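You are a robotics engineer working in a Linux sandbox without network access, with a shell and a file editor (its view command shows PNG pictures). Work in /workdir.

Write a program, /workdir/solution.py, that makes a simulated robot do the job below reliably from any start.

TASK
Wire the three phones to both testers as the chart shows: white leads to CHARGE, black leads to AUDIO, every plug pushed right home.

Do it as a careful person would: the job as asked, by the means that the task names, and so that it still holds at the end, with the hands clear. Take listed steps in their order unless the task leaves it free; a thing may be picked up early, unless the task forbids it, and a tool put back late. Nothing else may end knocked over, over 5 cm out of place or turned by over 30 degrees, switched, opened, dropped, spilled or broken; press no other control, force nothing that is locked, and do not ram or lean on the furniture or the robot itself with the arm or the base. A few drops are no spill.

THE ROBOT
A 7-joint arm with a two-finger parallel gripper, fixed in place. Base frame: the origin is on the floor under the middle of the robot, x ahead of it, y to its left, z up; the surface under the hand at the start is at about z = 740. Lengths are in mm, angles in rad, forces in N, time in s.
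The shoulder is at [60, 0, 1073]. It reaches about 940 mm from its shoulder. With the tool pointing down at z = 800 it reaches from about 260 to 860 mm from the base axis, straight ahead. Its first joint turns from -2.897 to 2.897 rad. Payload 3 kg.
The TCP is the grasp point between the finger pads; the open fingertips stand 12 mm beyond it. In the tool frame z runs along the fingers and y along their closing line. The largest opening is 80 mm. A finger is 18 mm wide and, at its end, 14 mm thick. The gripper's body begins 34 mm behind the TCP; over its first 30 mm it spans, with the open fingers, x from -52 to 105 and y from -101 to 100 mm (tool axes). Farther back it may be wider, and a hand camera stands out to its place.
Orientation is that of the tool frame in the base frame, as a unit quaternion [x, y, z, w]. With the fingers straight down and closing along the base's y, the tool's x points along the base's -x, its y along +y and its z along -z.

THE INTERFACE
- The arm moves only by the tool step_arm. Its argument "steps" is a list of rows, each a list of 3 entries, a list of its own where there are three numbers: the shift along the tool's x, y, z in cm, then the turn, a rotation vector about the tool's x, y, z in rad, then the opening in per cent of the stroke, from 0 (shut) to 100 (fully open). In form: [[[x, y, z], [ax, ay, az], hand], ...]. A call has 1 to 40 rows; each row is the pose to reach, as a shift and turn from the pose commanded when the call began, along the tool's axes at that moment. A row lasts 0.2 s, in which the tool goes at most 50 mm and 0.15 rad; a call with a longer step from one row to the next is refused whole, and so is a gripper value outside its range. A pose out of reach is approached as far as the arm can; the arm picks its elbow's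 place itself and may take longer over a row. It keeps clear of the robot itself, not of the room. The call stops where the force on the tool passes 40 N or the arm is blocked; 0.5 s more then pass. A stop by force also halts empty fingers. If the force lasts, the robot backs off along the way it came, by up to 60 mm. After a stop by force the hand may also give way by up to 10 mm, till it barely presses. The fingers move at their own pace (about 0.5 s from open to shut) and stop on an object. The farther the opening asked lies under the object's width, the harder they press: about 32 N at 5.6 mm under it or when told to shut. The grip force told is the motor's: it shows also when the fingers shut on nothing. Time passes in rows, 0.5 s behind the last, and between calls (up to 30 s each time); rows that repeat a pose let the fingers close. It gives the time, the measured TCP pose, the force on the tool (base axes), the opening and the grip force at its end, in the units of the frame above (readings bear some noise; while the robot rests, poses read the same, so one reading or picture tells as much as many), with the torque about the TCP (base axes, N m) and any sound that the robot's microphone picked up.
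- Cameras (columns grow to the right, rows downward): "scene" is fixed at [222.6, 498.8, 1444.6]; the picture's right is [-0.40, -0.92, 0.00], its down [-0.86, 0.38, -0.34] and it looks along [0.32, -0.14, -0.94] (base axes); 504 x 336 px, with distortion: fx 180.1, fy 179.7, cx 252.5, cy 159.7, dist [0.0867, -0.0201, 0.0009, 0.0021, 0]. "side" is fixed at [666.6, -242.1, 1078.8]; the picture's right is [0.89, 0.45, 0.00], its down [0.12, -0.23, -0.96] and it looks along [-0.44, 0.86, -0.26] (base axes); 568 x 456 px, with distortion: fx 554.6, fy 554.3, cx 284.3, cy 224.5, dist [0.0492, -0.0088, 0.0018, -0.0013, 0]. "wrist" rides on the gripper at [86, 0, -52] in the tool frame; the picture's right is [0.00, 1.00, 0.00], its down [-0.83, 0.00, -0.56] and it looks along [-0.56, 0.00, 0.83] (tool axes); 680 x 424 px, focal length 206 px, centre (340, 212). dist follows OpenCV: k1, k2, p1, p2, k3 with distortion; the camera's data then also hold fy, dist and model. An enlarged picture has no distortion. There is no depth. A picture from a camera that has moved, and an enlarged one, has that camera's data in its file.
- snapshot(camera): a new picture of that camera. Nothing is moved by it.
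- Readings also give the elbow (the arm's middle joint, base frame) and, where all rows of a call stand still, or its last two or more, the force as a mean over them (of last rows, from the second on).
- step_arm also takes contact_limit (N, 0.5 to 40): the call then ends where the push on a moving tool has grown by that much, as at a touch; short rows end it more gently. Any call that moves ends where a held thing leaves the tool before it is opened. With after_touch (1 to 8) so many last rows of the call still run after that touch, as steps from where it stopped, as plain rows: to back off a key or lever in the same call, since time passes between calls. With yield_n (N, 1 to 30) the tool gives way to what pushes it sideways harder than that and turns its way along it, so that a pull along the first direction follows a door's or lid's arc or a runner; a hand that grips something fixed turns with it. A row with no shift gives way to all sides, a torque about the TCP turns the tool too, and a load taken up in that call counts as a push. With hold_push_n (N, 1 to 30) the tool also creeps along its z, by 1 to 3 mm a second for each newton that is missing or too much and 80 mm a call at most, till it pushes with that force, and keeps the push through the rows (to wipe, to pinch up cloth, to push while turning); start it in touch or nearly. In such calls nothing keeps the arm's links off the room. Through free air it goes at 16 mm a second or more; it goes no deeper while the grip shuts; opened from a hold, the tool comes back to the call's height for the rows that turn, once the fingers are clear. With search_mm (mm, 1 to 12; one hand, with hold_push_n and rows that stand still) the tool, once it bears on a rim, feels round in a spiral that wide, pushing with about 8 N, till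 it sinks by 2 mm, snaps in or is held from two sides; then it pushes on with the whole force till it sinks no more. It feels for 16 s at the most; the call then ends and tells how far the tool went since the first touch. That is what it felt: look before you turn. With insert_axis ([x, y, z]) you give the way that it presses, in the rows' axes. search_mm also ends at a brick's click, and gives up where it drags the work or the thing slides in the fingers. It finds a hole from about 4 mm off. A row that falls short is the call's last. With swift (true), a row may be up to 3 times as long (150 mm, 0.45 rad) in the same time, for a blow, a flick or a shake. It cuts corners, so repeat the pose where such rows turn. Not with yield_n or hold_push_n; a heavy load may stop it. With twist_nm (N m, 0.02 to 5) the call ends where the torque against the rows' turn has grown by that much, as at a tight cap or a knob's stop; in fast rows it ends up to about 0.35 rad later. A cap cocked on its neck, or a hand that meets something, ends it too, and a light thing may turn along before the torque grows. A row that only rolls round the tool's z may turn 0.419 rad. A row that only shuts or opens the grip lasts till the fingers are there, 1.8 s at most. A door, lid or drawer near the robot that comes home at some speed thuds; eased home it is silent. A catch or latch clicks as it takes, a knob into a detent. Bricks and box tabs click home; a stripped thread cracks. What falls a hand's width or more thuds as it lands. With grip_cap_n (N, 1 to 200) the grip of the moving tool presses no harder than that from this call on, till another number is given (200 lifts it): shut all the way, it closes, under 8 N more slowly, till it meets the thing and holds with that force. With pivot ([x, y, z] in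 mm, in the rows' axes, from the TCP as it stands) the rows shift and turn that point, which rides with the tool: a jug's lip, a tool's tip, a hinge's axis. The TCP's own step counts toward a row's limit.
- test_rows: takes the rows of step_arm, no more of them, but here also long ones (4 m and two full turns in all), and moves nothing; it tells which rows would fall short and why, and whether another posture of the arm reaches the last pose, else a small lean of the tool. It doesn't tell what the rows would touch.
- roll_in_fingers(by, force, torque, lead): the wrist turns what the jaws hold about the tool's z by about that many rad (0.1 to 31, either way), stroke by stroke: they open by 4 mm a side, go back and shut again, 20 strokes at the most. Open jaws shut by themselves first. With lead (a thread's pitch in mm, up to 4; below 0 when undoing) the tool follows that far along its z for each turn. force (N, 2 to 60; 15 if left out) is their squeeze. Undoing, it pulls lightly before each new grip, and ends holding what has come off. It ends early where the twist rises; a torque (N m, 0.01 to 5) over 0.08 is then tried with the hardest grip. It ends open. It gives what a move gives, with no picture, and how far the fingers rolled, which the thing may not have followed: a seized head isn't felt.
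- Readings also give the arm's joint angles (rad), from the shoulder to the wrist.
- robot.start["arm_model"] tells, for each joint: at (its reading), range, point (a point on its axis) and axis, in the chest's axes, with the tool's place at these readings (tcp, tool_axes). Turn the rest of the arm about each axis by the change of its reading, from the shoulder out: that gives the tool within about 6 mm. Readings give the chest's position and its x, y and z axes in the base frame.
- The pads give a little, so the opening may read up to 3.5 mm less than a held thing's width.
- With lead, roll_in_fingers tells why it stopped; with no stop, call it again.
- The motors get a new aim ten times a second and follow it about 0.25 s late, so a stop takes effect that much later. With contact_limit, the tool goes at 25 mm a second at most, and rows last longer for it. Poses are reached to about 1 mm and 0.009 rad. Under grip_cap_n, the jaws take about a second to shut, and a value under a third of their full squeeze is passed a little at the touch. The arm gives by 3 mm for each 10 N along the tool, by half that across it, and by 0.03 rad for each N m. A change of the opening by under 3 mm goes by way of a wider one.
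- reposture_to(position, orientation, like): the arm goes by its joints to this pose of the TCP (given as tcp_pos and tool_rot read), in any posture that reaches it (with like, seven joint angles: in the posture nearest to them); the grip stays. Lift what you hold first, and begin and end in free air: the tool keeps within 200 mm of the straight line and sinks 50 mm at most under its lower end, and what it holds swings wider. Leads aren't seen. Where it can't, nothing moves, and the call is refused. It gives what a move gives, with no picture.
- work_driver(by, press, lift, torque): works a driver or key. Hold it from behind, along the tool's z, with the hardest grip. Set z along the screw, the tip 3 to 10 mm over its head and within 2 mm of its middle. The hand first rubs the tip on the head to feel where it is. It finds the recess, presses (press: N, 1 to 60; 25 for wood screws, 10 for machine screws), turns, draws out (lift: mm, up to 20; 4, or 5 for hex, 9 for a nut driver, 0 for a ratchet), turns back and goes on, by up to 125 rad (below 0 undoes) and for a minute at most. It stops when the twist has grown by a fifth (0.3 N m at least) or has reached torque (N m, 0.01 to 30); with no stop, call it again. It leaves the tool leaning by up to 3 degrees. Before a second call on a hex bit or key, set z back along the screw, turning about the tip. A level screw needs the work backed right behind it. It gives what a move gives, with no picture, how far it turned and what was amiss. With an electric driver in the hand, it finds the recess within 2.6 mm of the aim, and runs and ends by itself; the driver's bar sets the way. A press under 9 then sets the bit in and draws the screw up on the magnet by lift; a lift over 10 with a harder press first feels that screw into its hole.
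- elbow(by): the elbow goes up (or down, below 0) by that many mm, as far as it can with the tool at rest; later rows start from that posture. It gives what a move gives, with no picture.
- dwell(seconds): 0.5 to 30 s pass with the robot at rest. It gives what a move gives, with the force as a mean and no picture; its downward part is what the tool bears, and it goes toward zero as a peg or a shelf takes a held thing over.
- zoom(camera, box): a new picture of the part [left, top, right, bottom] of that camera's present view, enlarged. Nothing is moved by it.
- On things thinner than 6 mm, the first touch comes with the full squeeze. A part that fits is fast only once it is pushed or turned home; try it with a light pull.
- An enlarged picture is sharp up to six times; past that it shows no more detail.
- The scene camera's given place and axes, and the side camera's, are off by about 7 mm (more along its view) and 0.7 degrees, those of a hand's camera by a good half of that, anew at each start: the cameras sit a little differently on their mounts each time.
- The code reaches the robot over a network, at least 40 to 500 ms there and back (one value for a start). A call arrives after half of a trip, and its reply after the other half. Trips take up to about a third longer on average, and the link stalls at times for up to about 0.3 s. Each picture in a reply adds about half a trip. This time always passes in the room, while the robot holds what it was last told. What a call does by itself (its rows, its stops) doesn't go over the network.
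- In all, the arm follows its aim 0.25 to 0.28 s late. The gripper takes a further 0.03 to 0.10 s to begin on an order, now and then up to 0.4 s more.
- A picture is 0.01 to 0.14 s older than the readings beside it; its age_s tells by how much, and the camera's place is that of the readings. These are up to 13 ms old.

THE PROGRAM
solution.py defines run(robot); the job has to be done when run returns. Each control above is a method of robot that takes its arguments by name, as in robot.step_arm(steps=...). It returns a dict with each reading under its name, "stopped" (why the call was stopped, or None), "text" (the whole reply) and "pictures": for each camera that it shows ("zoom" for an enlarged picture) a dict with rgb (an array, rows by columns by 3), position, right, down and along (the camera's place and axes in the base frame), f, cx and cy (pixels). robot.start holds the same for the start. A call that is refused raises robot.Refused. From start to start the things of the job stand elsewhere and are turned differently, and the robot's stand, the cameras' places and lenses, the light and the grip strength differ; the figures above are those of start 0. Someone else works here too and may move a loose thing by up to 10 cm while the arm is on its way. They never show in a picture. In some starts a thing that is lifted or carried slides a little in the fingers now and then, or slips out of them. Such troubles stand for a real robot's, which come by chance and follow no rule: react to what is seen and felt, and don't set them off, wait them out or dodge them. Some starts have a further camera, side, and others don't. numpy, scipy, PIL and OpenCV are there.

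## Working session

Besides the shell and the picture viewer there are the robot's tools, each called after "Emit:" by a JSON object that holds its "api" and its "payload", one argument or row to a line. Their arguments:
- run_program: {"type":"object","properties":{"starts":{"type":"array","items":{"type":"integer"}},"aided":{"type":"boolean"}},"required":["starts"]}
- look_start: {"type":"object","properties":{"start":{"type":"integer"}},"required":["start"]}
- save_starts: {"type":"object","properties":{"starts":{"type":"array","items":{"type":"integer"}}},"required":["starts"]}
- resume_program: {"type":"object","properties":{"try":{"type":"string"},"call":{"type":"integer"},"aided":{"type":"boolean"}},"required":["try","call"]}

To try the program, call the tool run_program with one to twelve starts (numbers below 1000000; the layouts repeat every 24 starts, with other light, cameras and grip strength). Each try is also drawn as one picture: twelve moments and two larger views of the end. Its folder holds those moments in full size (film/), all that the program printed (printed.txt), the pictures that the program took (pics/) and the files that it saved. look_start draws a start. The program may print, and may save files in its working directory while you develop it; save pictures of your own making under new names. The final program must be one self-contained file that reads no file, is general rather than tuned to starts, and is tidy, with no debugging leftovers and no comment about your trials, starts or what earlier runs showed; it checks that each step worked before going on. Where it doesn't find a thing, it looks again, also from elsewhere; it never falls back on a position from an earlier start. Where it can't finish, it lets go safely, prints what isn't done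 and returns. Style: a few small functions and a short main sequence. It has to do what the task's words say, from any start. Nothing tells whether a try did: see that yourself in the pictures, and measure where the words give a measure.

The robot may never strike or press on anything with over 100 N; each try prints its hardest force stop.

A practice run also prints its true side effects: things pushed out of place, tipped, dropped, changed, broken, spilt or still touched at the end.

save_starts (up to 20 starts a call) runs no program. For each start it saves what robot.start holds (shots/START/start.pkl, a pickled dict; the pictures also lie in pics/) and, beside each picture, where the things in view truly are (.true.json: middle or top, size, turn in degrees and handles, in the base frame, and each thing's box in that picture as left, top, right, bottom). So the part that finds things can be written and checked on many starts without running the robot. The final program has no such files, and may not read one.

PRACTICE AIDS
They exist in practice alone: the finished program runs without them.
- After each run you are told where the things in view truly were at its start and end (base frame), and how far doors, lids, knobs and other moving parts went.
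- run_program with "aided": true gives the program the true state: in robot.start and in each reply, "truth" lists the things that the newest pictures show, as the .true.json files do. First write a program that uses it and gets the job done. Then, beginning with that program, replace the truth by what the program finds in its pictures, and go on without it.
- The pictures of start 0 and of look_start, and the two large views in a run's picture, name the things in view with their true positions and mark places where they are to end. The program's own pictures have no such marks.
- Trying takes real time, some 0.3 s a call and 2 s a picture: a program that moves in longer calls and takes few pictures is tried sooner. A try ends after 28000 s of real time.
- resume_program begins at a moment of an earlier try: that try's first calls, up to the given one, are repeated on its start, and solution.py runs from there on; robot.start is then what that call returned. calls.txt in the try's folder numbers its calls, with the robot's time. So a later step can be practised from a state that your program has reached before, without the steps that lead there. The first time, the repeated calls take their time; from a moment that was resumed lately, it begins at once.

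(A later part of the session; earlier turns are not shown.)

```bash
cd /workdir; cat src/20_rig.py; cat src/dev_common.py src/dev_log.py src/dev_short.py; ls tmp runs | head -150
```

```text
# ---------------------------------------------------------------- the rig and its chart

def colours(rgb):
    r, g, b = cv2.split(cv2.GaussianBlur(rgb, (0, 0), 0.8).astype(np.float32) + 6)
    return {"green": ramp(g / np.maximum(r, b), 1.05, 1.25),
            "navy": ramp(b / r, 0.7, 0.85) * ramp(g / b, 1.25, 1.1) * ramp(g, 140, 100),
            "phone": ramp(r / g, 2.0, 2.6) * ramp(b / g, 0.6, 0.8) + ramp(b / r, 1.3, 1.7)
                     + ramp(g / b, 2.4, 3.2) * ramp(g / r, 0.68, 0.76),
            "wood": ramp(r / b, 1.5, 1.9) * ramp(r / g, 2.0, 1.8) * ramp(r / g, 1.1, 1.2)}


def match_rig(view, xs, ys, yaws, z):
    """(score, origin, yaw) of the rig's pose whose coloured parts fit the view best."""
    maps = colours(view.rgb)
    tester = np.vstack([grid([4, 33, 70, 112], [-48, 48], [70]), grid([75, 112], [0], [70]),
                        grid([0], [-48, 48], [6, 45]), grid([0], [0], [26])])
    phone = np.vstack([grid([0], [-25, -12, 14], [38]), grid([86, 104], [-18, 18], [43])])
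    marks = [("green", tester - TESTER_Y * Y, 0.35), ("navy", tester + TESTER_Y * Y, 0.2),
             ("phone", np.vstack([phone + k * PHONE_PITCH * Y for k in (-1, 0, 1)]), 0.35),
             ("wood", grid([-15], np.arange(-240, 241, 60), [0]), 0.1)]
    origins, found = grid(xs, ys, [z]), []
    for yaw in yaws:
        score = np.prod([(0.02 + view.sample(origins[:, None] + points @ turn(Z, yaw).T, maps[name],
                                             cv2.BORDER_CONSTANT).mean(1)) ** weight
                         for name, points, weight in marks], axis=0)
        found.append((score.max(), origins[score.argmax()], yaw))
    return max(found, key=lambda f: f[0])


def locate_rig(view, z):
    wide = np.arange(-480, 481, 12)
    facing = bearing_of(view.axes[:, 2])
    x, y, _ = view.eye + turn(Z, facing) @ (330 * X)
    _, (x, y, _), yaw = match_rig(view, x + wide, y + wide, facing + np.radians(np.arange(-70, 71, 5)), z)
    near = np.arange(-21, 22, 3)
    return match_rig(view, x + near, y + near, yaw + np.radians(np.arange(-5, 5.1, 0.5)), z)


def swing_to(hand, bearing, radius, height):
    """Go on an arc round the robot, facing outward."""
    now = bearing_of(hand.pos - hand.shoulder)
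    arc = [np.array([hand.shoulder[0] + radius * np.cos(a), hand.shoulder[1] + radius * np.sin(a), height])
           for a in np.linspace(now, bearing, 2 + int(abs(bearing - now) / 0.3))]
    hand.go(*arc[:-1], (arc[-1], tool_axes(bearing)), opening=80, rest=2)


def find_rig(hand):
    """Set the hand's frame on the rig, roughly: look from before it until the estimate settles."""
    first = bearing_of(hand.pos - hand.shoulder)
    for bearing in (0.6 * first, 0.0, 0.8, -0.8, 1.5, -1.5):
        swing_to(hand, bearing, 420, BENCH_HEIGHT + 320)
        score, origin, yaw = locate_rig(hand.look(), BENCH_HEIGHT)
        for _ in range(4):
            if score < 0.25:
                break
            hand.set_frame(origin, yaw)
            hand.go((np.array([-130.0, 0, 260]), tool_axes(0, 0.15)), rest=2)
            score, shift, more = locate_rig(hand.look(), 0)
            origin, yaw = hand.origin + hand.axes @ shift, yaw + more
            if score > 0.5 and np.linalg.norm(shift) < 25 and abs(more) < 0.08:
                hand.set_frame(origin, yaw)
                return
        hand.set_frame(np.zeros(3), 0)
    raise Trouble("the rig was not found")


def peak(scores, row, col):
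    """The place of a maximum, to a fraction of a cell."""
    def offset(a, b, c):
        return 0.5 * (a - c) / min(a - 2 * b + c, -1e-9)
    if not (0 < row < scores.shape[0] - 1 and 0 < col < scores.shape[1] - 1):
        return np.array([row, col], float)
    return np.array([row + offset(*scores[row - 1:row + 2, col]), col + offset(*scores[row, col - 1:col + 2])])


def spot_sockets(view, reach, cell=0.2):
    """[(socket, pixel)] of the pale socket rims, sought up to `reach` from where they should be."""
    pale, scores = view.rgb.min(2).astype(np.float32), {}
    for socket in SOCKETS:
        if view.shows(mouth(socket), 25):
            w, h = np.divide(SOCKET_RIM[socket[0]], 2)
            u, v = np.meshgrid(span(w + 1.2, cell), span(h + 1.2, cell))
            out = np.hypot(u, v) - w if socket[0] == "jack" else np.maximum(abs(u) - w, abs(v) - h)
            rim = np.exp(-((out + 0.3) / 0.45) ** 2).astype(np.float32)
            face = view.sample(sheet(mouth(socket), Y, Z, span(u.max() + reach, cell), span(v.max() + reach, cell)), pale)
            scores[socket] = cv2.matchTemplate(face, rim, cv2.TM_CCOEFF_NORMED)
    if not scores:
        return []
    together = sum(ndimage.maximum_filter(s, 7).clip(0) ** 2 for s in scores.values())
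    row, col = np.unravel_index(ndimage.gaussian_filter(together, 2).argmax(), together.shape)
    rows, cols = np.indices(together.shape)
    found = []
    for socket, score in scores.items():
        best = np.unravel_index(np.where(np.hypot(rows - row, cols - col) < 9, score, -1).argmax(), score.shape)
        if score[best] > 0.55:
            dz, dy = (peak(score, *best) - score.shape[0] // 2) * cell
            found.append((socket, view.project(mouth(socket) + dy * Y + dz * Z)))
    return found


def fit_rig(hand, views, reach):
    """Fit the rig's pose and the camera's mount to the sockets in the views; the errors in mm."""
    spots = [spot_sockets(view, reach) for view in views]
    origin, yaw = hand.origin, bearing_of(hand.axes[:, 0])

    def errors(p):
        out = []
        for view, found in zip(views, spots):
            view.place(p[3:], origin + lifted(p, 0), turn(Z, yaw + p[2]))
            out += [(view.project(mouth(s)) - pixel) * np.linalg.norm(mouth(s) - view.eye) / view.f
                    for s, pixel in found]
        return np.concatenate(out + [p[3:6] * 0.01, p[6:] * 8])

    fit = least_squares(errors, np.r_[np.zeros(3), hand.mount], loss="cauchy", f_scale=reach / 10,
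                        x_scale=[1, 1, 0.005, 1, 1, 1, 0.005, 0.005, 0.005])
    hand.mount = fit.x[3:]
    hand.set_frame(origin + lifted(fit.x, 0), yaw + fit.x[2])
    return np.linalg.norm(errors(fit.x)[:-6].reshape(-1, 2), axis=1)


def calibrate(hand):
    """Find the rig exactly, and the camera's true mount with it; gives the views taken."""
    views = []
    for extra in (0, 15, 30):
        for y, heading, lean, back, up in ((198, 0, 0.3, 70, 50), (190, 0.6, 0.1, 75, 55), (50, -0.5, -0.1, 65, 70),
                                           (-50, 0.55, -0.15, 65, 70), (-190, -0.55, 0, 75, 55), (-198, 0, 0.25, 70, 50)):
            target = np.array([0, y, SOCKET_HEIGHT])
            pos = target + turn(Z, heading) @ [-back - extra, 0, up + extra]
            hand.go((pos, tool_axes(heading, lean)), opening=80, rest=3)
            views.append(hand.look(target, 3))
        for reach in (14, 7, 4, 2):
            errors = fit_rig(hand, views, reach)
        if (errors < 0.4).sum() >= max(15, 0.75 * len(errors)):
            return views
    raise Trouble("the sockets could not be measured")


def glyph(view, points):
    """The pale character in the middle of a patch, cut out and brought to one size."""
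    patch = view.sample(points, view.rgb.min(2))
    _, ink = cv2.threshold(patch, 0, 1, cv2.THRESH_BINARY | cv2.THRESH_OTSU)
    count, labels, stats, middles = cv2.connectedComponentsWithStats(ink)
    off_middle = np.linalg.norm(middles - np.divide(ink.shape[::-1], 2), axis=1) / ink.shape[0]
    k = max(range(1, count), key=lambda i: stats[i, 4] * (off_middle[i] < 0.25), default=0)
    left, top, w, h, _ = stats[k]
    cut = cv2.resize((labels == k)[top:top + h, left:left + w].astype(np.float32), (24, 32))
    cut = cv2.GaussianBlur(cut, (0, 0), 1.2).ravel()
    return unit(cut - cut.mean())


def best_order(scores):
    """For each row of a square table its column, and how clearly that beats the next best order."""
    ranked = sorted((sum(scores[i][j] for i, j in enumerate(order)), order)
                    for order in itertools.permutations(range(len(scores))))
    return ranked[-1][1], ranked[-1][0] - ranked[-2][0]


def read_chart(hand, views):
    """The six links, each a pair (tester socket, phone socket)."""
    def label(socket):
        at = mouth(socket) + 14.5 * Z
        view = max((v for v in views if v.shows(at, 45)), key=lambda v: unit(at - v.eye)[0])
        return glyph(view, sheet(at, -Y, -Z, np.arange(-10, 10, 0.2), np.arange(-8, 8, 0.2)))

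    up = turn(Y, CHART_LEAN) @ Z
    board = sheet(CHART_FOOT * X, -Y, up, np.arange(-70, 71), np.arange(260, 50, -1))
    for back, height in ((160, 230), (190, 210), (130, 260)):
        hand.travel(np.array([-back, 0.0, height]), tool_axes(0, 0.25), 80)
        view = hand.look(np.array([130, 0, 95]), 2.4)
        r, g, b = cv2.split(view.rgb.astype(np.float32))
        tints = [(r - g).clip(0), (b - r).clip(0), (g - b).clip(0)]
        cells = [cv2.blur(view.sample(board, tint), (96, 36)) for tint in tints]
        rows = [board[np.unravel_index(cell.argmax(), cell.shape)] for cell in cells]
        phones, sure = best_order([[view.sample(sheet([0, y, 38], Y, Z, [-32, -18, -12, 12, 22], [-2, 0, 2]), tint).mean() / 50
                                    for _, y in PHONE_USB] for tint in tints])
        links = []
        for side, tester, phone in ((1, CHARGE, PHONE_USB), (-1, AUDIO, PHONE_JACK)):
            printed = [glyph(view, sheet(row + side * CHART_COLUMN * Y, -Y, -up, np.arange(-20, 20, 0.4),
                                         np.arange(-17, 17, 0.4))) for row in rows]
            order, margin = best_order(np.array(printed) @ np.array([label(s) for s in tester]).T)
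            links += [(tester[i], phone[j]) for i, j in zip(order, phones)]
            sure = min(sure, margin)
        if sure > 0.2 and np.diff(sorted(row[2] for row in rows)).min() > 25:
            return links
    raise Trouble("the chart could not be read")


# ---- development only
import pickle as _pk, time as _time, functools as _ft
from PIL import Image as _Im
np.set_printoptions(precision=2, suppress=True, linewidth=170)
def _save_view(name, v, **extra):
    _Im.fromarray(v.rgb).save(name + '.png', compress_level=3)
    _pk.dump(dict(picture={k: x for k, x in v.picture.items() if k != 'rgb'}, eye=v.eye, axes=v.axes, **extra), open(name + '.pkl', 'wb'))
def _trace(name, show=lambda r: r):
    f = globals()[name]
    @_ft.wraps(f)
    def g(*a, **k):
        t = _time.process_time(); r = f(*a, **k)
        print(f'  [{name} {_time.process_time()-t:.1f}s]', show(r)); return r
    globals()[name] = g
_logf=None
def _log(*a):
    global _logf
    if _logf is None: _logf=open('log.txt','w')
    _logf.write(' '.join(map(str,a))+'\n'); _logf.flush()
_ncall=[0]
def _why(s): return '' if not s else 'touch' if 'changed by as much' in s else 'STOP '+s[:160]
class _Spy:
    def __init__(s,robot): s._r=robot; s.start=robot.start; s.Refused=robot.Refused; s.hand=None; s.truth=robot.start.get('truth')
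    def __getattr__(s,name):
        f=getattr(s._r,name)
        def g(**k):
            r=f(**k); _ncall[0]+=1
            if r.get('truth'): s.truth=r['truth']
            if name not in('zoom','snapshot','test_rows') and s.hand:
                h=s.hand; old=h.reading; h.reading=r
                o=' '.join(f'{a[:7]}={np.round(b,1)}' for a,b in k.items() if a not in('steps','position','orientation'))
                hd=np.degrees(np.arctan2(h.rot[0,1]*-1,h.rot[1,1]))
                _log(f"{_ncall[0]} t{r['clock']:.0f} {name[:6]} n{len(k.get('steps',[]))} {o or ''} pos {np.round(h.pos,1)} h{hd:.0f} F {np.round(h.force,1)} gap {h.gap} G{r.get('gripper_force')} J {np.round(r['joint angles'],1)} {_why(r['stopped'])} {r.get('sound') or ''}")
                if 'search_mm' in k or 'heard' in r['text'] or 'sound' in r['text']: _log('   TEXT',' | '.join(l for l in r['text'].split('\n') if not l.startswith(('clock','tcp','tool_','force','moment','finger','gripper','joint','elbow','chest'))))
                h.reading=old
            return r
        return g
_Hand_init=Hand.__init__
def _init(self,robot):
    spy=_Spy(robot); spy.hand=self; _Hand_init(self,spy)
Hand.__init__=_init
MAX_STEPS=48
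def _fmt(e): return f'{e.kind[0]}({e.front[0]:.0f},{e.front[1]:.0f},{np.degrees(e.heading):.0f}|{e.score*100:.0f})' if isinstance(e,Plug) else f'[{e[0][0]}{e[1]:.0f}]'
def _hook(name, after=None, before=None):
    f=globals()[name]
    def g(*a,**k):
        if before: before(*a,**k)
        t=_time.process_time()
        try: r=f(*a,**k)
        except Trouble as e: _log(f'!! {name}: {e}'); raise
        if after: after(r,_time.process_time()-t,*a,**k)
        return r
    globals()[name]=g
_H=[None]; _tag=['x']; _step=[0]
_look=Hand.look
def _look2(self,*a,**k):
    v=_look(self,*a,**k); _H[0]=self
    _pk.dump(dict(picture={k: x for k, x in v.picture.items() if k != 'rgb'}, eye=v.eye, axes=v.axes, pos=self.pos, rot=self.rot, truth=_truth(self), rgb=cv2.imencode('.jpg',v.rgb,[1,97,cv2.IMWRITE_JPEG_SAMPLING_FACTOR,cv2.IMWRITE_JPEG_SAMPLING_FACTOR_444])[1]), open(f'v{_step[0]:02d}_{_ncall[0]:04d}_{_tag[0]}.pkl','wb'))
    return v
Hand.look=_look2
def _truth(h):
    out=[]
    for t in h.robot.truth or []:
        if 'plug' in t['name']:
            c=(np.array(t['centre'])-h.origin)@h.axes; out.append((t['name'].split()[0],c,wrap(np.radians(t['yaw']+90)-np.arctan2(h.axes[1,0],h.axes[0,0])),t['tilt']))
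    return out
def _near_truth(h,p):
    T=_truth(h)
    if not T: return ''
    n,c,hd,tilt=min(T,key=lambda t:np.linalg.norm(t[1][:2]-p[:2])); f=c[:2]+{'wide':11.5,'slim':11,'black':8}[n]*towards(hd)
    return f' TRUE {n} front {np.round(f,1)} z{c[2]:.1f} h{np.degrees(hd):.0f} tilt{tilt}' if np.linalg.norm(c[:2]-p[:2])<25 else ''
def _settag(t):
    def f(*a,**k): _tag[0]=t
    return f
def _sv(hand,seated,doubts,y):
    _tag[0]='survey'; _step[0]+=1; _log(f'===== step {_step[0]} call {_ncall[0]} seated',' '.join(_fmt(s) for s in SOCKETS if s in seated),'y',y); _pk.dump((hand.origin,hand.axes,hand.mount,hand.shoulder,set(seated)),open(f'f{_step[0]:02d}.pkl','wb'))
_hook('survey',before=_sv,after=lambda r,t,*a,**k:_log(f'** survey {t:.1f}s',' '.join(map(_fmt,r[1])),'extra '+' '.join(map(_fmt,r[2])) if r[2] else ''))
_hook('pair_up',after=lambda r,t,*a:_log(f'** leads {t:.1f}s',' '.join(_fmt(a)+'~'+_fmt(b) for a,b in r)))
_hook('next_move',after=lambda r,t,*a:r and _log(f'** move',_fmt(r[0]),'->',_fmt(r[1])))
_hook('odd_move',after=lambda r,t,*a:_log(f'** move',_fmt(r[0]),'->',_fmt(r[1]),'ODD'))
_hook('look_closer',before=_settag('hover'),after=lambda r,t,h,top,p,*a:_log(f'** exact {t:.1f}s',_fmt(r[0]),np.round(r[0].front,1),f'z {r[0].z:.1f} p 0',_near_truth(h,r[0].grip)))
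_hook('best_hold',after=lambda r,t,h,near,p,*a:_log('!! best_hold: the plug cannot be reached') if r is None else _log(f'** hold {t:.1f}s','SQUARE' if r.square else 'cable' if r.gaps[0]<1 else 'plug',np.round(r.pos),f'h{np.degrees(bearing_of(-r.rot[:,0])):.0f} lean {np.hypot(*r.rot[:2,2]):.1f} skew {wrap(r.plug.heading-p.heading):.2f} w{r.width:.1f} entry',r.entry[:2],'clutter',round(float(clutter(near,r.pos[:2],bearing_of(-r.rot[:,0]),r.width,'other')))))
_hook('set_aside',before=lambda *a:_log('** set_aside',_fmt(a[2].plug)),after=lambda r,t,h,*a:_log(f'** put down {t:.1f}s',np.round(h.pos)))
_hook('make_room',before=lambda h:_log('** make room')); _hook('plug_in'); _hook('carry'); _hook('draw_out',before=lambda h,top,s:_log('** draw out',_fmt(s)))
_hook('push_again',before=lambda h,s,g:_log('** push again',_fmt(s),np.round(g,2)))
def _pinched(r,t,h,hold):
    _tag[0]='grip'; h.look(h.pos+h.rot@[0,0,9],6); _log('** gripped gap',h.gap,'DOWNGRADED' if hold.square and not r.square else '','above',round(h.pos[2]-hold.pos[2],1),_near_truth(h,h.pos))
_hook('pinch',after=_pinched)
def _pre(h,s,front):
    _tag[0]='held'; h.look(h.pos+h.rot@[0,0,9],6); _log('** ready:',_fmt(s),'front at',np.round(h.pos+h.rot@front-[0,s[1],35],1),_near_truth(h,h.pos))
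_hook('insert',before=_pre,after=lambda r,t,h,s,front:_log('** pushed',r,'snap' in h.heard,np.round(h.pos+h.rot@front-[0,s[1],35],1)))
_hook('fit_of',before=_settag('seat'))
_hook('fit_in_view',after=lambda r,t,v,s:_log('** seat',_fmt(s),r if r is None else f'{r.gap:.2f} sk{np.degrees(r.skew):.0f}',_near_truth(_H[0],mouth(s)-[10,0,0])))
_hook('calibrate',after=lambda r,t,h:_log('** frame',h.origin,h.mount[:3],np.degrees(h.mount[3:]),h.shoulder))
_hook('read_chart',after=lambda r,t,*a:_log('** links',[(a[1],b[1]) for a,b in r]))
_print=print
def print(*a,**k):
    if not str(a[0]).startswith('Try'): _print(f'{_step[0]} steps:',*a,**k)
    _log('PRINT',*a)
MAX_STEPS=8
runs:
004_start2
005_start2
006_start2
007_start2
008_start2
009_start2
010_start0
010_start12
010_start23
010_start8
011_start0
011_start1
011_start10
011_start11
011_start2
011_start3
011_start4
011_start5
011_start6
011_start7
011_start8
011_start9
012_start13
012_start14
012_start15
012_start16
012_start17
012_start18
012_start19
012_start20
012_start21
012_start22
012_start23
012_start5
013_start12
013_start18
013_start22
013_start8
014_start13
014_start2
014_start20
014_start5
015_start20
016_start1
016_start10
016_start11
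016_start12
016_start2
016_start3
016_start4
016_start5
016_start6
016_start7
016_start8
016_start9
017_start1
017_start12
017_start5
017_start8
018_start26
018_start27
018_start28
018_start30
018_start31
018_start33
018_start35
018_start38
018_start39
018_start40
018_start41
018_start42
019_start24
019_start34
019_start37
019_start43
019_start44
019_start45
019_start46
019_start47
019_start50
019_start52
019_start55
019_start62
020_start45
021_start25
021_start28
021_start29
021_start31
021_start32
021_start36
021_start38
021_start43
021_start45
021_start46
021_start55
021_start62
022_start100
022_start103
022_start105
022_start106
022_start108
022_start110
022_start113
022_start115
022_start117
022_start118
022_start96
022_start98
023_start122
023_start123
023_start124
023_start127
023_start130
023_start132
023_start133
023_start134
023_start139
023_start141
023_start142
023_start143
024_start148
024_start151
024_start154
024_start156
024_start158
024_start163
024_start165
024_start166
024_start175
024_start180
024_start187
024_start190
025_start165
025_start175
026_start154
026_start158
026_start163
026_start187

tmp:
a.png
around.py
b.png
ba.py
blk.py
card.py
cases.py
coarse.py
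crop.py
```

```bash
cd /workdir; for f in 00_head 10_hand 20_rig 30_leads 40_plan 50_work 60_main; do diff src_v8/$f.py src/$f.py; done; cat tmp/ed.py; cat tmp/steps.py
```

```text
78,79c78,80
<     def can(self, pos, rot, seated=()):
<         """Whether the pose is in reach, and clear of the rig and of the plugs in the seated sockets."""
---
>     @staticmethod
>     def hits(points, seated=()):
>         """Whether any of the points is at the rig, at a plug in one of the seated sockets, or off limits."""
81c82,86
<         points, boxes = (pos + self.outline @ rot.T)[:, None], np.array([*RIG_BOXES, *OFF_LIMITS, *plugs])
---
>         low, high = np.array([*RIG_BOXES, *OFF_LIMITS, *plugs]).swapaxes(0, 1)
>         return ((points[:, None] > low - 5) & (points[:, None] < high + [5, 5, 2])).all(-1).any()
> 
>     def can(self, pos, rot, seated=()):
>         """Whether the pose is in reach and the hand has room there."""
83,84c88
<         return (self.reaches(pos, rot) and abs(wrist_turn) < 2.65
<                 and not ((points > boxes[:, 0] - 5) & (points < boxes[:, 1] + [5, 5, 2])).all(-1).any())
---
>         return self.reaches(pos, rot) and abs(wrist_turn) < 2.65 and not self.hits(pos + self.outline @ rot.T, seated)
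90c90,91
<                 gaps = (0.8, 4.6) if thin else (4.6, (thickness if square else width) + 1.5)
---
>                 on_boot = np.linalg.norm(point - plug.root) < 11
>                 gaps = (0.8, 4.6 if on_boot else 2.85) if thin else (4.6, (thickness if square else width) + 1.5)
119c120
<     """Shut the fingers slowly, and grip firmly unless something is wedged under them."""
---
>     """Shut the fingers softly, and then grip firmly unless something is wedged under them."""
121c122,134
<     return clear and hand.go(rest=2, grip_cap_n=FULL_GRIP)
---
>     return clear and hand.go(opening=max(hand.gap - 1.5, 3.2), grip_cap_n=FULL_GRIP) and hand.go(opening=0, rest=2)
> 
> 
> def make_room(hand):
>     """Press lightly on what lies under a finger, and slide it away by opening the hand."""
>     pos, rot = hand.aim
>     wide = min(hand.gap + 32, 80)
>     ends = pos + grid([-9, 9], np.array([-1, 1]) * (wide / 2 + FINGER_THICKNESS + 4), [-20, 10]) @ rot.T
>     if not hand.hits(ends):
>         hand.go(rest=1, hold_push_n=3)
>         hand.go(opening=wide, rest=2, hold_push_n=3)
>         hand.aim = hand.pos, rot
>         hand.go(pos + 5 * Z, rest=1)
129c142,144
<     for wider in (0, 9, 18):
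---
>     for attempt, wider in enumerate((0, 7, 1, 1)):
>         if attempt >= 2:
>             make_room(hand)
216c231
<         return error()[0] > 6 or abs(hand.gap - gap) > 1.5
---
>         return error()[0] > 6 or np.linalg.norm(error()[1:]) > 9 or abs(hand.gap - gap) > 1.5
339,345c354,361
< def is_home(hand, socket):
<     """Look whether the socket has a plug, and push that home if it stands out or askew."""
<     fit = fit_of(hand, socket)
<     for gap, skew in ((1.1, 0.09), (1.4, 0.11), (1.4, 0.11)):
<         if fit and (fit.gap > gap or abs(fit.skew) > skew):
<             fit = push_again(hand, socket, fit)
<     return fit is not None and fit.gap < 2.5
---
> def filled(hand, sockets):
>     """Those of the sockets that have a plug; one that is askew, or stands out more than the others, is pushed home."""
>     fits = {socket: fit_of(hand, socket) for socket in SOCKETS if socket in sockets}
>     usual = np.clip(np.median([0, 0] + [fit.gap for fit in fits.values() if fit]), -0.7, 0.4)
>     for socket, (gap, skew) in itertools.product(fits, ((0.85, 0.09), (1.2, 0.11), (1.4, 0.11))):
>         if fits[socket] and (fits[socket].gap > usual + gap or abs(fits[socket].skew) > skew):
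>             fits[socket] = push_again(hand, socket, fits[socket])
>     return {socket for socket, fit in fits.items() if fit and fit.gap < 2.5}
15,16c15,16
<         self.seated = {socket for socket in SOCKETS if socket in self.tried and is_home(self.hand, socket)}
<         return len(self.seated) == len(SOCKETS)
---
>         self.seated = filled(self.hand, self.tried)
>         return len(self.seated) == len(SOCKETS) and "pop" not in self.hand.heard
45c45
<         """Put the held plug into its socket, and let go once it has snapped home."""
---
>         """Put the held plug into its socket and let go; unless it snapped home, look what the socket has."""
48c48,53
<         plug_in(self.hand, top, hold, socket, self.seated)
---
>         try:
>             plug_in(self.hand, top, hold, socket, self.seated)
>         except Trouble:
>             let_go(self.hand, 220)
>             self.seated |= filled(self.hand, [socket])
>             raise
def sub(path, old, new):
    path='/workdir/src/'+path
    s=open(path).read(); assert s.count(old)==1,(path,old,s.count(old)); open(path,'w').write(s.replace(old,new))
def between(path, a, b, new):
    path='/workdir/src/'+path
    s=open(path).read(); i=s.index(a); j=s.index(b,i) if b else len(s); open(path,'w').write(s[:i]+new+s[j:])
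H,A,R,L,P,W,M='00_head.py 10_hand.py 20_rig.py 30_leads.py 40_plan.py 50_work.py 60_main.py'.split()
import sys,re,glob
for a in sys.argv[1:]:
  for d in sorted(glob.glob('/workdir/runs/'+a.split(':')[0]),key=lambda s:(len(s),s)):
    if not glob.glob(d+'/log.txt'): continue
    lo,hi=map(int,a.split(':')[1].split('-')) if ':' in a else (0,999)
    blks=open(d+'/log.txt').read().split('===== step ')[1:]
    print('#####',d.split('/')[-1],len(blks),'steps',[l for l in blks[-1].split('\n') if l.startswith('PRINT')][-1:] if blks else '')
    for blk in blks:
        n=int(blk.split()[0]); out=[]; odd=False
        if not lo<=n<=hi: continue
        seats=[]
        for l in blk.split('\n'):
            k=len(out)
            if l.startswith('** survey') and 'extra' in l: out.append('EXTRA')
            if l.startswith('** seat'):
                p=l.split(); seats.append(1)
                if p[3]=='None' or float(p[3])>0.8: out.append(p[2]+p[3])
            if l.startswith('!!') and (not out or l.split(': ')[1][:30] not in out[-1]): out.append('!'+l.split(': ')[1][:36])
            if l.startswith('** draw out'): out.append('DRAW'+l[11:])
            if 'DOWNGRADED' in l: out.append('DOWN'+l.split()[3])
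            if l.startswith('** push again'): out.append('PUSH')
            if l.startswith('** make room'): out.append('ROOM')
            if 'search_' in l and 'TEXT' not in l: out.append('S') if 'S' in out or ':' in a else (out.append('S'),(k:=k+1))
            if 'STOP' in l and 'search_' not in l: out.append('STOP')
            if 'TEXT' in l and ' pop' in l: out.append('POP')
            if 'TEXT' in l and 'thud' in l: out.append('THUD')
            if l.startswith('** pushed') and 'True True' not in l: out.append(l[3:22].split('[')[0])
            if 'ODD' in l or l.startswith('** hold') and 'SQUARE' not in l: odd=True
            odd|=len(out)>k
            if l.startswith('** move'): out.append(l[8:].replace(' -> ','>'))
            if l.startswith('** exact'):
                m=re.search(r'\|(\d+)\).* z ([-\d.]+) p (\S+)',l); out.append('x'+m[1]+('' if float(m[2])<6.5 else '@z'+m[2])+('' if float(m[3])==0 else 'p'+m[3]))
            if l.startswith('** hold'):
                m=re.search(r'(SQUARE|cable|plug) \[(.*?)\] h(\S+) lean (\S+) skew (\S+) w(\S+) entry \[(.*?)\] clutter (\d+)',l); e=[round(float(x)) for x in m[7].split()]
                out.append(('' if m[1]=='SQUARE' else m[1].upper()+' ')+(f'sk{m[5]} ' if float(m[5]) else '')+(f'e{e[0]},{e[1]} ' if any(e) else '')+(f'c{m[8]}' if m[8]!='0' else ''))
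        if odd or ':' in a: print(n,' '.join(o for o in out if o), f'({len(seats)} seats)' if len(seats)>3 else '')
```

```bash
cd /workdir; grep -n "STOP" runs/023_start127/log.txt | head; grep -n -B8 -A3 "STOP" runs/023_start127/log.txt | cut -c1-230 | head -60; for r in runs/024*; do grep -c "STOP" $r/log.txt; done
```

```text
101:110 t239 step_a n4 hold_pu=10 search_=4.0 insert_=[-1.  0.  0.] pos [-14.6 197.2  44.1] h0 F [-7.1  0.3 -0.2] gap 14.9 J [ 0.7  0.8  0.5  1.9 -0.5  0.7  0.7] STOP stopped in row 4: it sank and bears again, or is held from two sides; the commanded pose is now the measured one 
271:285 t611 step_a n4 hold_pu=10 search_=4.0 insert_=[-1.   0.   0.2] pos [-17.2 229.5  45. ] h0 F [-6.8  0.8  0.6] gap 15.1 J [ 0.8  0.7  0.4  1.9 -0.8  0.5  1. ] STOP stopped in row 4: it sank and bears again, or is held from two sides; the commanded pose is now the measured one 
296:311 t662 step_a n5  pos [ -60.9 -170.6   26.7] h2 F [0.5 0.9 1.4] gap 0.0 J [-0.   0.7  0.5  2.2 -0.8  0.5  0.3] STOP stopped in row 1: the force on the tool passed its limit at 148 N (the readings are from after the stop); the commanded pose is now the measured one 
328:342 t734 step_a n4 hold_pu=10 search_=4.0 insert_=[-1. -0.  0.] pos [ -15.2 -166.6   43.9] h0 F [-5.9  0.5 -1.1] gap 6.8 J [-0.   0.7  0.6  2.  -0.7  0.6  0.2] STOP stopped in row 4: it sank and bears again, or is held from two sides; the commanded pose is now the measured one 
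389:401 t854 step_a n4 hold_pu=10 search_=4.0 insert_=[-1.   0.   0.3] pos [ -20.4 -110.2   46. ] h0 F [-5.7 -0.5  1.8] gap 6.5 J [ 0.6  0.6  0.1  2.3  0.1  0.  -0.2] STOP stopped in row 4: it sank and bears again, or is held from two sides; the commanded pose is now the measured one 
394:405 t860 step_a n4 hold_pu=10 search_=5.0 insert_=[-1.  -0.   0.3] pos [ -17.9 -110.    45.9] h0 F [-5.3 -0.2  1.5] gap 6.5 J [ 0.6  0.6  0.1  2.3  0.1  0.  -0.2] STOP stopped in row 4: it sank and bears again, or is held from two sides; the commanded pose is now the measured one 
1036:1062 t2190 step_a n4 hold_pu=10 search_=4.0 insert_=[-1.  0.  0.] pos [ -34.1 -199.    44.9] h0 F [-7.5 -0.7  0.4] gap 3.6 J [ 0.1  0.6  0.4  2.1 -0.4  0.5  0. ] STOP stopped in row 4: it sank and bears again, or is held from two sides; the commanded pose is now the measured one 
93-** gripped gap 15.0  above -0.2  TRUE wide front [-66.9 168.6] z5.0 h-25 tilt91
94-103 t219 step_a n2  pos [-80.3 174.   23. ] h-26 F [ 0.5  0.2 -1. ] gap 15.0 J [ 0.8  0.6  0.4  2.1 -0.5  0.5  1.2]  
95-104 t224 step_a n10 contact=8 pos [-53.4 198.5  61.7] h0 F [ 0.1  0.6 -0.7] gap 15.0 J [ 0.7  0.6  0.5  2.  -0.5  0.6  0.8]  
96-105 t226 step_a n6 contact=6 pos [-29.3 198.4  44.3] h0 F [ 0.5 -0.4 -0.3] gap 15.0 J [ 0.7  0.7  0.5  1.9 -0.5  0.6  0.8]  
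97-106 t228 step_a n3  pos [-29.3 198.4  44.4] h0 F [-0.  -0.2 -0.1] gap 15.0 J [ 0.7  0.7  0.5  1.9 -0.5  0.6  0.8]  
98-** ready: [w198] front at [-15.2   0.4   0.1]  TRUE wide front [-15.6 198.2] z35.0 h-0 tilt91
99-108 t230 step_a n11 contact=5 pos [-22.3 198.5  43.8] h0 F [-0.5 -0.5 -2.6] gap 15.0 J [ 0.7  0.7  0.5  1.9 -0.5  0.6  0.8] touch 
100-109 t231 step_a n1  pos [-22.7 199.3  44.4] h0 F [-0.4  0.2 -0.2] gap 15.0 J [ 0.7  0.7  0.5  1.9 -0.5  0.6  0.8]  
101:110 t239 step_a n4 hold_pu=10 search_=4.0 insert_=[-1.  0.  0.] pos [-14.6 197.2  44.1] h0 F [-7.1  0.3 -0.2] gap 14.9 J [ 0.7  0.8  0.5  1.9 -0.5  0.7  0.7] STOP stopped in row 4: it sank and bears again, or is held from two 
102-   TEXT mean force: [-5.25, -4.84, -0.18] | the tool went since the first touch: [4.9, 3.4, 0.2] | heard: snap | stopped in row 4: it sank and bears again, or is held from two sides; the commanded pose is now the measured one
103-111 t241 step_a n7 contact=8.9 pos [-13.2 197.4  44.2] h0 F [-0.8  0.1  0.9] gap 14.9 J [ 0.7  0.8  0.5  1.8 -0.5  0.7  0.7] touch 
104-112 t242 step_a n1  pos [-13.2 197.4  44.2] h0 F [0.2 0.  0.1] gap 14.9 J [ 0.7  0.8  0.5  1.8 -0.5  0.7  0.7]  
--
263-277 t590 step_a n2  pos [-44.5 283.9  23.9] h12 F [ 0.1 -0.4 -0.6] gap 15.1 J [ 0.9  0.8  0.4  1.9 -0.8  0.4  0.9]  
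264-278 t596 step_a n9 contact=8 pos [-56.2 229.6  63.1] h0 F [-0.5 -0.1  0.7] gap 15.1 J [ 0.9  0.6  0.4  2.1 -0.8  0.4  1.1]  
265-279 t598 step_a n6 contact=6 pos [-31.7 231.2  45.4] h0 F [-1.3  1.3  0. ] gap 15.1 J [ 0.9  0.7  0.4  2.  -0.8  0.4  1.1]  
266-280 t600 step_a n3  pos [-31.5 230.5  45.1] h0 F [-0.1 -0.1 -0.1] gap 15.1 J [ 0.9  0.7  0.4  2.  -0.8  0.4  1.1]  
267-281 t601 step_a n3  pos [-30.5 229.6  45.3] h0 F [-0.2 -0.1 -0.3] gap 15.1 J [ 0.8  0.7  0.4  2.  -0.8  0.4  1.1]  
268-** ready: [w230] front at [-14.7  -0.4  -0.1]  TRUE wide front [-14.2 229.1] z36.0 h-1 tilt91
269-283 t604 step_a n11 contact=5 pos [-24.7 229.1  44.9] h0 F [ 0.8 -0.6 -0.5] gap 15.1 J [ 0.8  0.7  0.4  1.9 -0.8  0.4  1. ] touch 
270-284 t605 step_a n1  pos [-26.4 229.5  45.2] h0 F [ 0.4  0.4 -0.1] gap 15.1 J [ 0.8  0.7  0.4  2.  -0.8  0.4  1. ]  
271:285 t611 step_a n4 hold_pu=10 search_=4.0 insert_=[-1.   0.   0.2] pos [-17.2 229.5  45. ] h0 F [-6.8  0.8  0.6] gap 15.1 J [ 0.8  0.7  0.4  1.9 -0.8  0.5  1. ] STOP stopped in row 4: it sank and bears again, or is held from t
272-   TEXT mean force: [-5.35, -4.27, 0.63] | the tool went since the first touch: [3.5, 3.2, 0.2] | heard: snap | stopped in row 4: it sank and bears again, or is held from two sides; the commanded pose is now the measured one
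273-286 t613 step_a n7 contact=9.2 pos [-15.9 229.7  45. ] h0 F [-0.8  0.9  0.2] gap 15.1 J [ 0.8  0.7  0.4  1.9 -0.8  0.5  1. ] touch 
274-287 t614 step_a n1  pos [-15.9 229.7  45. ] h0 F [-0.2  0.3 -0.4] gap 15.1 J [ 0.8  0.7  0.4  1.9 -0.8  0.5  1. ]  
--
288-304 t648 step_a n5  pos [   8.1 -224.3  130.8] h0 F [-0.1 -0.5  0.1] gap 0.0 J [-0.   0.7  0.7  1.7 -0.5  1.2  0. ]  
289-** exact 0.7s j(-28,-142,39|95) [ -27.5 -142.5] z 4.3 p 0  TRUE black front [ -27.9 -143.4] z4.0 h37 tilt90
290-** hold 0.5s cable [ -72. -175.   12.] h1 lean 0.0 skew -0.45 w12.4 entry [-8. 16.] clutter 18
291-306 t652 step_a n4  pos [ -78.5 -160.2   65. ] h1 F [-0.6 -0.6 -0.3] gap 0.0 J [-0.1  0.5  0.7  2.3 -0.7  0.5  0.2]  
292-307 t655 step_a n10 contact=8 pos [ -71.4 -175.1   22.9] h1 F [-0.2 -0.1  1. ] gap 0.0 J [-0.1  0.7  0.6  2.2 -0.8  0.5  0.3]  
293-308 t657 step_a n3  pos [ -71.5 -174.8   22.9] h2 F [-0.  0. -0.] gap 19.1 J [-0.1  0.7  0.6  2.2 -0.8  0.5  0.3]  
294-309 t659 step_a n8 contact=3 pos [ -70.8 -175.1   15.6] h2 F [ 0.1 -0.6  1.5] gap 19.1 J [-0.1  0.7  0.5  2.2 -0.8  0.5  0.3] touch 
295-310 t660 step_a n1  pos [ -70.9 -175.1   15.5] h2 F [-0.5  0.2  0.8] gap 19.1 J [-0.1  0.7  0.5  2.2 -0.8  0.5  0.3]  
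296:311 t662 step_a n5  pos [ -60.9 -170.6   26.7] h2 F [0.5 0.9 1.4] gap 0.0 J [-0.   0.7  0.5  2.2 -0.8  0.5  0.3] STOP stopped in row 1: the force on the tool passed its limit at 148 N (the readings are from after the stop); th
297-!! pinch: the fingers shut to 0.0 mm
298-PRINT Trying again: the fingers shut to 0.0 mm
299-312 t663 step_a n3  pos [ -60.5 -169.5   26.8] h2 F [-0.   0.1  0.1] gap 3.9 J [-0.   0.7  0.5  2.2 -0.8  0.5  0.3]  
--
320-334 t707 step_a n2  pos [  31.7 -328.9   23.4] h44 F [-0.3  1.   0.2] gap 6.8 J [-0.2  1.   0.7  1.6 -0.8  0.8 -0.8]  
321-335 t720 step_a n18 contact=8 pos [ -59.  -165.6   61.3] h0 F [ 0.4  0.4 -0.7] gap 6.8 J [-0.1  0.6  0.6  2.2 -0.7  0.6  0.3]  
322-336 t722 step_a n6 contact=6 pos [ -33.2 -165.4   42.6] h-0 F [ 0.   0.7 -0.2] gap 6.8 J [-0.   0.7  0.6  2.1 -0.7  0.6  0.3]  
323-337 t724 step_a n3  pos [ -33.3 -165.5   42.8] h-0 F [-0.1 -0.  -0.1] gap 6.8 J [-0.   0.7  0.6  2.1 -0.7  0.6  0.3]  
324-338 t725 step_a n3  pos [ -33.8 -165.7   44.2] h-0 F [ 0.1 -0.  -0.2] gap 6.8 J [-0.1  0.7  0.6  2.1 -0.7  0.6  0.3]  
325-** ready: [j-166] front at [-20.1   0.3  -0.2] 
326-340 t728 step_a n14 contact=5 pos [ -27.8 -166.2   44.4] h-0 F [-1.1  0.8 -0.4] gap 6.8 J [-0.1  0.7  0.6  2.1 -0.7  0.6  0.3] touch 
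327-341 t729 step_a n1  pos [ -27.8 -166.2   44.4] h-0 F [-2.1 -0.6 -1. ] gap 6.8 J [-0.1  0.7  0.6  2.1 -0.7  0.6  0.3]  
328:342 t734 step_a n4 hold_pu=10 search_=4.0 insert_=[-1. -0.  0.] pos [ -15.2 -166.6   43.9] h0 F [-5.9  0.5 -1.1] gap 6.8 J [-0.   0.7  0.6  2.  -0.7  0.6  0.2] STOP stopped in row 4: it sank and bears again, or is held from tw
329-   TEXT mean force: [-4.55, -3.78, -1.11] | the tool went since the first touch: [4.3, 4.0, 0.2] | heard: snap | stops so far: 1, the hardest at 148 N | stopped in row 4: it sank and bears again, or is held from two sides; the
330-343 t736 step_a n8 contact=10.1 pos [ -15.2 -166.6   43.9] h0 F [-0.4 -0.1 -0.6] gap 6.8 J [-0.   0.7  0.6  2.  -0.7  0.6  0.2] touch 
331-344 t737 step_a n1  pos [ -15.2 -166.6   43.9] h0 F [-0.2  0.3 -0. ] gap 6.8 J [-0.   0.7  0.6  2.  -0.7  0.6  0.2]  
--
381-393 t830 step_a n3  pos [ -72.1 -285.9   24.5] h-32 F [ 0.1 -0.   0.2] gap 6.5 J [ 0.5  0.6 -0.1  2.3  0.2 -0.  -0. ]  
382-394 t841 step_a n15 contact=8 pos [ -62.3 -109.7   61.8] h-0 F [ 1.1 -0.9  0.1] gap 6.5 J [ 0.6  0.4  0.1  2.4  0.1 -0.  -0.2]  
383-395 t843 step_a n6 contact=6 pos [ -37.2 -109.7   43.6] h-0 F [-0.4  0.6  0. ] gap 6.5 J [ 0.6  0.5  0.1  2.3  0.1 -0.  -0.2]  
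384-396 t844 step_a n3  pos [ -37.2 -110.5   43.4] h-0 F [-0.1 -0.2 -0.2] gap 6.5 J [ 0.6  0.5  0.1  2.3  0.1 -0.  -0.2]  
385-397 t846 step_a n3  pos [ -36.7 -110.    44.8] h0 F [-0.   0.2 -0.3] gap 6.5 J [ 0.6  0.5  0.1  2.3  0.1 -0.  -0.2]  
386-** ready: [j-110] front at [-20.2   0.    0.3]  TRUE black front [ -19.2 -110.1] z33.0 h-0 tilt90
387-399 t849 step_a n14 contact=5 pos [ -29.5 -110.3   45.2] h0 F [-0.5 -1.1  1. ] gap 6.5 J [ 0.6  0.5  0.1  2.3  0.1 -0.  -0.2] touch 
388-400 t850 step_a n1  pos [ -30.2 -109.6   44.1] h0 F [-0.2 -1.1 -0.3] gap 6.5 J [ 0.6  0.5  0.1  2.3  0.1 -0.  -0.2]  
3
6
1
3
3
7
35
6
6
4
3
2
```

```bash
cd /workdir; for f in runs/01[89]*/log.txt runs/02*/log.txt; do grep -B2 "passed its limit" $f | grep -v TEXT | sed -E 's/J \[[^]]*\]//; s/\(the readings.*//; s/the force on the tool passed its limit//' | cut -c1-150 | sed "s|^|$(basename $(dirname $f)) |"; done | head -120
```

```text
018_start26 423 t756 step_a n1  pos [-10.4 228.3  62. ] h0 F [-0.7  0.1 -0.3] gap 34.8   
018_start26 424 t758 step_a n4 contact=6 pos [ -9.9 228.2  81.9] h-0 F [-5.4 -2.   6.7] gap 35.1  touch 
018_start26 425 t760 step_a n4  pos [ -8.2 238.   82.2] h-2 F [ 1.2 -0.7 -0.2] gap 70.3  STOP stopped in row 4:  at 54 N 
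018_start39 207 t342 step_a n1  pos [-12.1 199.1  60.4] h0 F [-2.3  1.1 -0.6] gap 34.8   
018_start39 208 t343 step_a n4 contact=6 pos [-11.9 198.1  62. ] h0 F [ 0.3 -0.   0.5] gap 35.3  touch 
018_start39 209 t344 step_a n2  pos [-11.8 203.2  58. ] h0 F [-0.7 -0.1  1.6] gap 70.0  STOP stopped in row 2:  at 40 N 
018_start39 210 t346 step_a n5 contact=6 pos [-10.7 207.3  79.6] h-0 F [ 0.7 -0.   3.1] gap 70.0  touch 
018_start39 211 t348 step_a n3  pos [ -9.8 205.6  79.7] h0 F [ 0.7 -0.3  0.7] gap 70.3  STOP stopped in row 3:  at 43 N 
021_start46 697 t1406 step_a n3  pos [-123.1 -209.4   23.3] h-85 F [-0.2  0.1  0.5] gap 38.0   
021_start46 698 t1407 step_a n3  pos [-124.8 -209.4   23.2] h-85 F [ 0.1 -0.1 -0.1] gap 38.0   
021_start46 699 t1409 step_a n6 contact=3 pos [-124.8 -209.4   20.3] h-85 F [ 0.5 -0.6 -0.5] gap 38.0  STOP stopped in row 3:  at 40 N 
021_start46 --
021_start46 733 t1489 step_a n7 contact=6 pos [ -97.1 -178.1  101.1] h-27 F [-0.4  0.3  0.1] gap 34.6   
021_start46 ===== step 22 call 733 seated [w230] [w198] [w166] [s89] [s3] [s-83] [j-24] [j-110] [j-166] [j-198] [j-230] y 0
021_start46 734 t1491 step_a n8  pos [-121.   -44.2  196.5] h-6 F [ 1.6  0.2 -1.7] gap 0.1  STOP stopped in row 6:  at 50 N 
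021_start46 --
021_start46 737 t1495 step_a n3  pos [-130.4   -1.   228.7] h0 F [ 17.6  -6.2 -28.7] gap 0.1   
021_start46 ** survey 2.0s j(-71,-168,17|70) j(-8,-60,17|35) 
021_start46 743 t1502 step_a n10  pos [-41.1 109.6 198.7] h-0 F [  0.6 -11.8 -11.5] gap 0.1  STOP stopped in row 6:  at 42 N 
021_start55 475 t827 step_a n3  pos [ -39.4 -198.7   42.6] h-0 F [-38.8   0.6   0.8] gap 6.9   
021_start55 ** ready: [j-198] front at [-24.7  -0.8  -2.8]  TRUE black front [ -12.3 -200. ] z34.0 h-4 tilt92
021_start55 477 t828 step_a n16 contact=5 pos [ -39.6 -199.4   42.1] h-0 F [-4.2  0.8  1.5] gap 7.0  STOP stopped in row 2:  at 42 N 
022_start103 524 t1110 step_a n6 contact=3 pos [-101.3 -145.4   18.8] h-25 F [ 0.4 -0.1  1. ] gap 28.9  touch 
022_start103 525 t1111 step_a n1  pos [-101.3 -145.4   19. ] h-25 F [-1.2 -0.4  1.1] gap 28.9   
022_start103 526 t1112 step_a n5  pos [-100.3 -144.7   21.3] h-25 F [-1.3  0.2  3.9] gap 0.0  STOP stopped in row 1:  at 40 N 
022_start115 1093 t2149 step_a n3  pos [-90.5 203.5  23.9] h-21 F [-0.   0.2  0.1] gap 41.1   
022_start115 1094 t2151 step_a n3  pos [-90.2 202.2  23.4] h-21 F [0. 0. 0.] gap 41.1   
022_start115 1095 t2152 step_a n6 contact=3 pos [-90.2 203.1  20.2] h-21 F [-0.6  0.8  0.1] gap 41.1  STOP stopped in row 3:  at 40 N 
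023_start123 ** gripped gap 7.9  above -0.4  TRUE black front [ -72.8 -143.3] z4.0 h23 tilt90
023_start123 364 t622 step_a n2  pos [ -85.9 -148.4   23.8] h24 F [ 0.4  1.1 -1.7] gap 7.8   
023_start123 365 t624 step_a n10 contact=8 pos [ -86.2 -147.1   31.8] h24 F [ 0.   0.7 -0.3] gap 7.4  STOP stopped in row 2:  at 40 N 
023_start127 309 t659 step_a n8 contact=3 pos [ -70.8 -175.1   15.6] h2 F [ 0.1 -0.6  1.5] gap 19.1  touch 
023_start127 310 t660 step_a n1  pos [ -70.9 -175.1   15.5] h2 F [-0.5  0.2  0.8] gap 19.1   
023_start127 311 t662 step_a n5  pos [ -60.9 -170.6   26.7] h2 F [0.5 0.9 1.4] gap 0.0  STOP stopped in row 1:  at 148 N 
023_start134 368 t647 step_a n8 contact=8 pos [ -49.  -280.7   24.6] h-15 F [0.2 0.  0. ] gap 0.0   
023_start134 369 t648 step_a n3  pos [ -49.  -280.5   23.7] h-15 F [ 0.2 -0.1  0. ] gap 10.1   
023_start134 370 t651 step_a n8 contact=3 pos [ -48.8 -281.2   13.9] h-15 F [ 0.1 -0.6  0.8] gap 10.1  STOP stopped in row 8:  at 40 N 
023_start139 283 t489 step_a n8 contact=3 pos [-96.1 140.2  12.7] h-45 F [-1.  -0.6  0.4] gap 15.8   
023_start139 284 t490 step_a n1  pos [-97.3 140.   12.2] h-45 F [ 0.2 -0.1  1.5] gap 16.4   
023_start139 285 t491 step_a n5  pos [-97.1 140.8  12.4] h-45 F [0.1 0.  3.5] gap 2.5  STOP stopped in row 1:  at 40 N 
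023_start142 386 t667 step_a n8 contact=3 pos [-49.  226.   14.4] h-3 F [0.1 1.2 1.1] gap 27.8   
023_start142 387 t668 step_a n1  pos [-48.9 226.2  14.4] h-3 F [-0.8 -0.4  3.4] gap 27.6   
023_start142 388 t668 step_a n5  pos [-49.1 226.8  14.4] h-3 F [-1.7 -0.3  6. ] gap 16.6  STOP stopped in row 1:  at 40 N 
023_start142 --
023_start142 437 t762 step_a n6 contact=3 pos [-66.8 284.2  16.5] h28 F [-0.8 -0.8 -0.5] gap 28.8   
023_start142 438 t762 step_a n1  pos [-66.8 284.4  16.6] h28 F [0.2 0.3 0. ] gap 28.8   
023_start142 439 t763 step_a n5  pos [-66.6 284.7  18.9] h28 F [-2.4 -1.1  4.9] gap 0.0  STOP stopped in row 1:  at 40 N 
024_start163 702 t1334 step_a n1  pos [-10.3  62.1  44.1] h0 F [-6.1  0.3 -1.2] gap 7.8   
024_start163 703 t1335 step_a n1  pos [-10.4  61.9  44.5] h0 F [-2.5 -0.9 -1.5] gap 7.8   
024_start163 704 t1340 step_a n4 hold_pu=10 search_=4.0 insert_=[-1.  -0.   0.2] pos [-10.4  60.3  41.2] h-0 F [-8.2  0.1  1.1] gap 7.7  STOP stopped in row 4:  at
024_start165 1032 t2488 step_a n1  pos [ -17.6 -158.1   53.1] h-1 F [0.4 0.6 1.4] gap 8.2   
024_start165 1033 t2489 step_a n1  pos [ -18.2 -158.2   52.7] h-1 F [1.6 1.7 2. ] gap 8.2   
024_start165 1034 t2502 step_a n4 hold_pu=10 search_=5.0 insert_=[-0.9  0.   0.4] pos [ -13.7 -161.5   59. ] h-0 F [-7.7  1.3  0.8] gap 8.2  STOP stopped in row 4:
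024_start165 --
024_start165 1036 t2505 step_a n1  pos [ -13.4 -161.2   59.3] h-0 F [-1.3  1.7  0.3] gap 8.2   
024_start165 1037 t2506 step_a n1  pos [ -14.1 -161.5   59.5] h-0 F [0.9 1.9 0.2] gap 8.2   
024_start165 1038 t2513 step_a n4 hold_pu=10 search_=6.0 insert_=[-0.9  0.   0.4] pos [ -13.7 -162.4   61.8] h-0 F [-8.   1.5  2.1] gap 8.2  STOP stopped in row 4:
```

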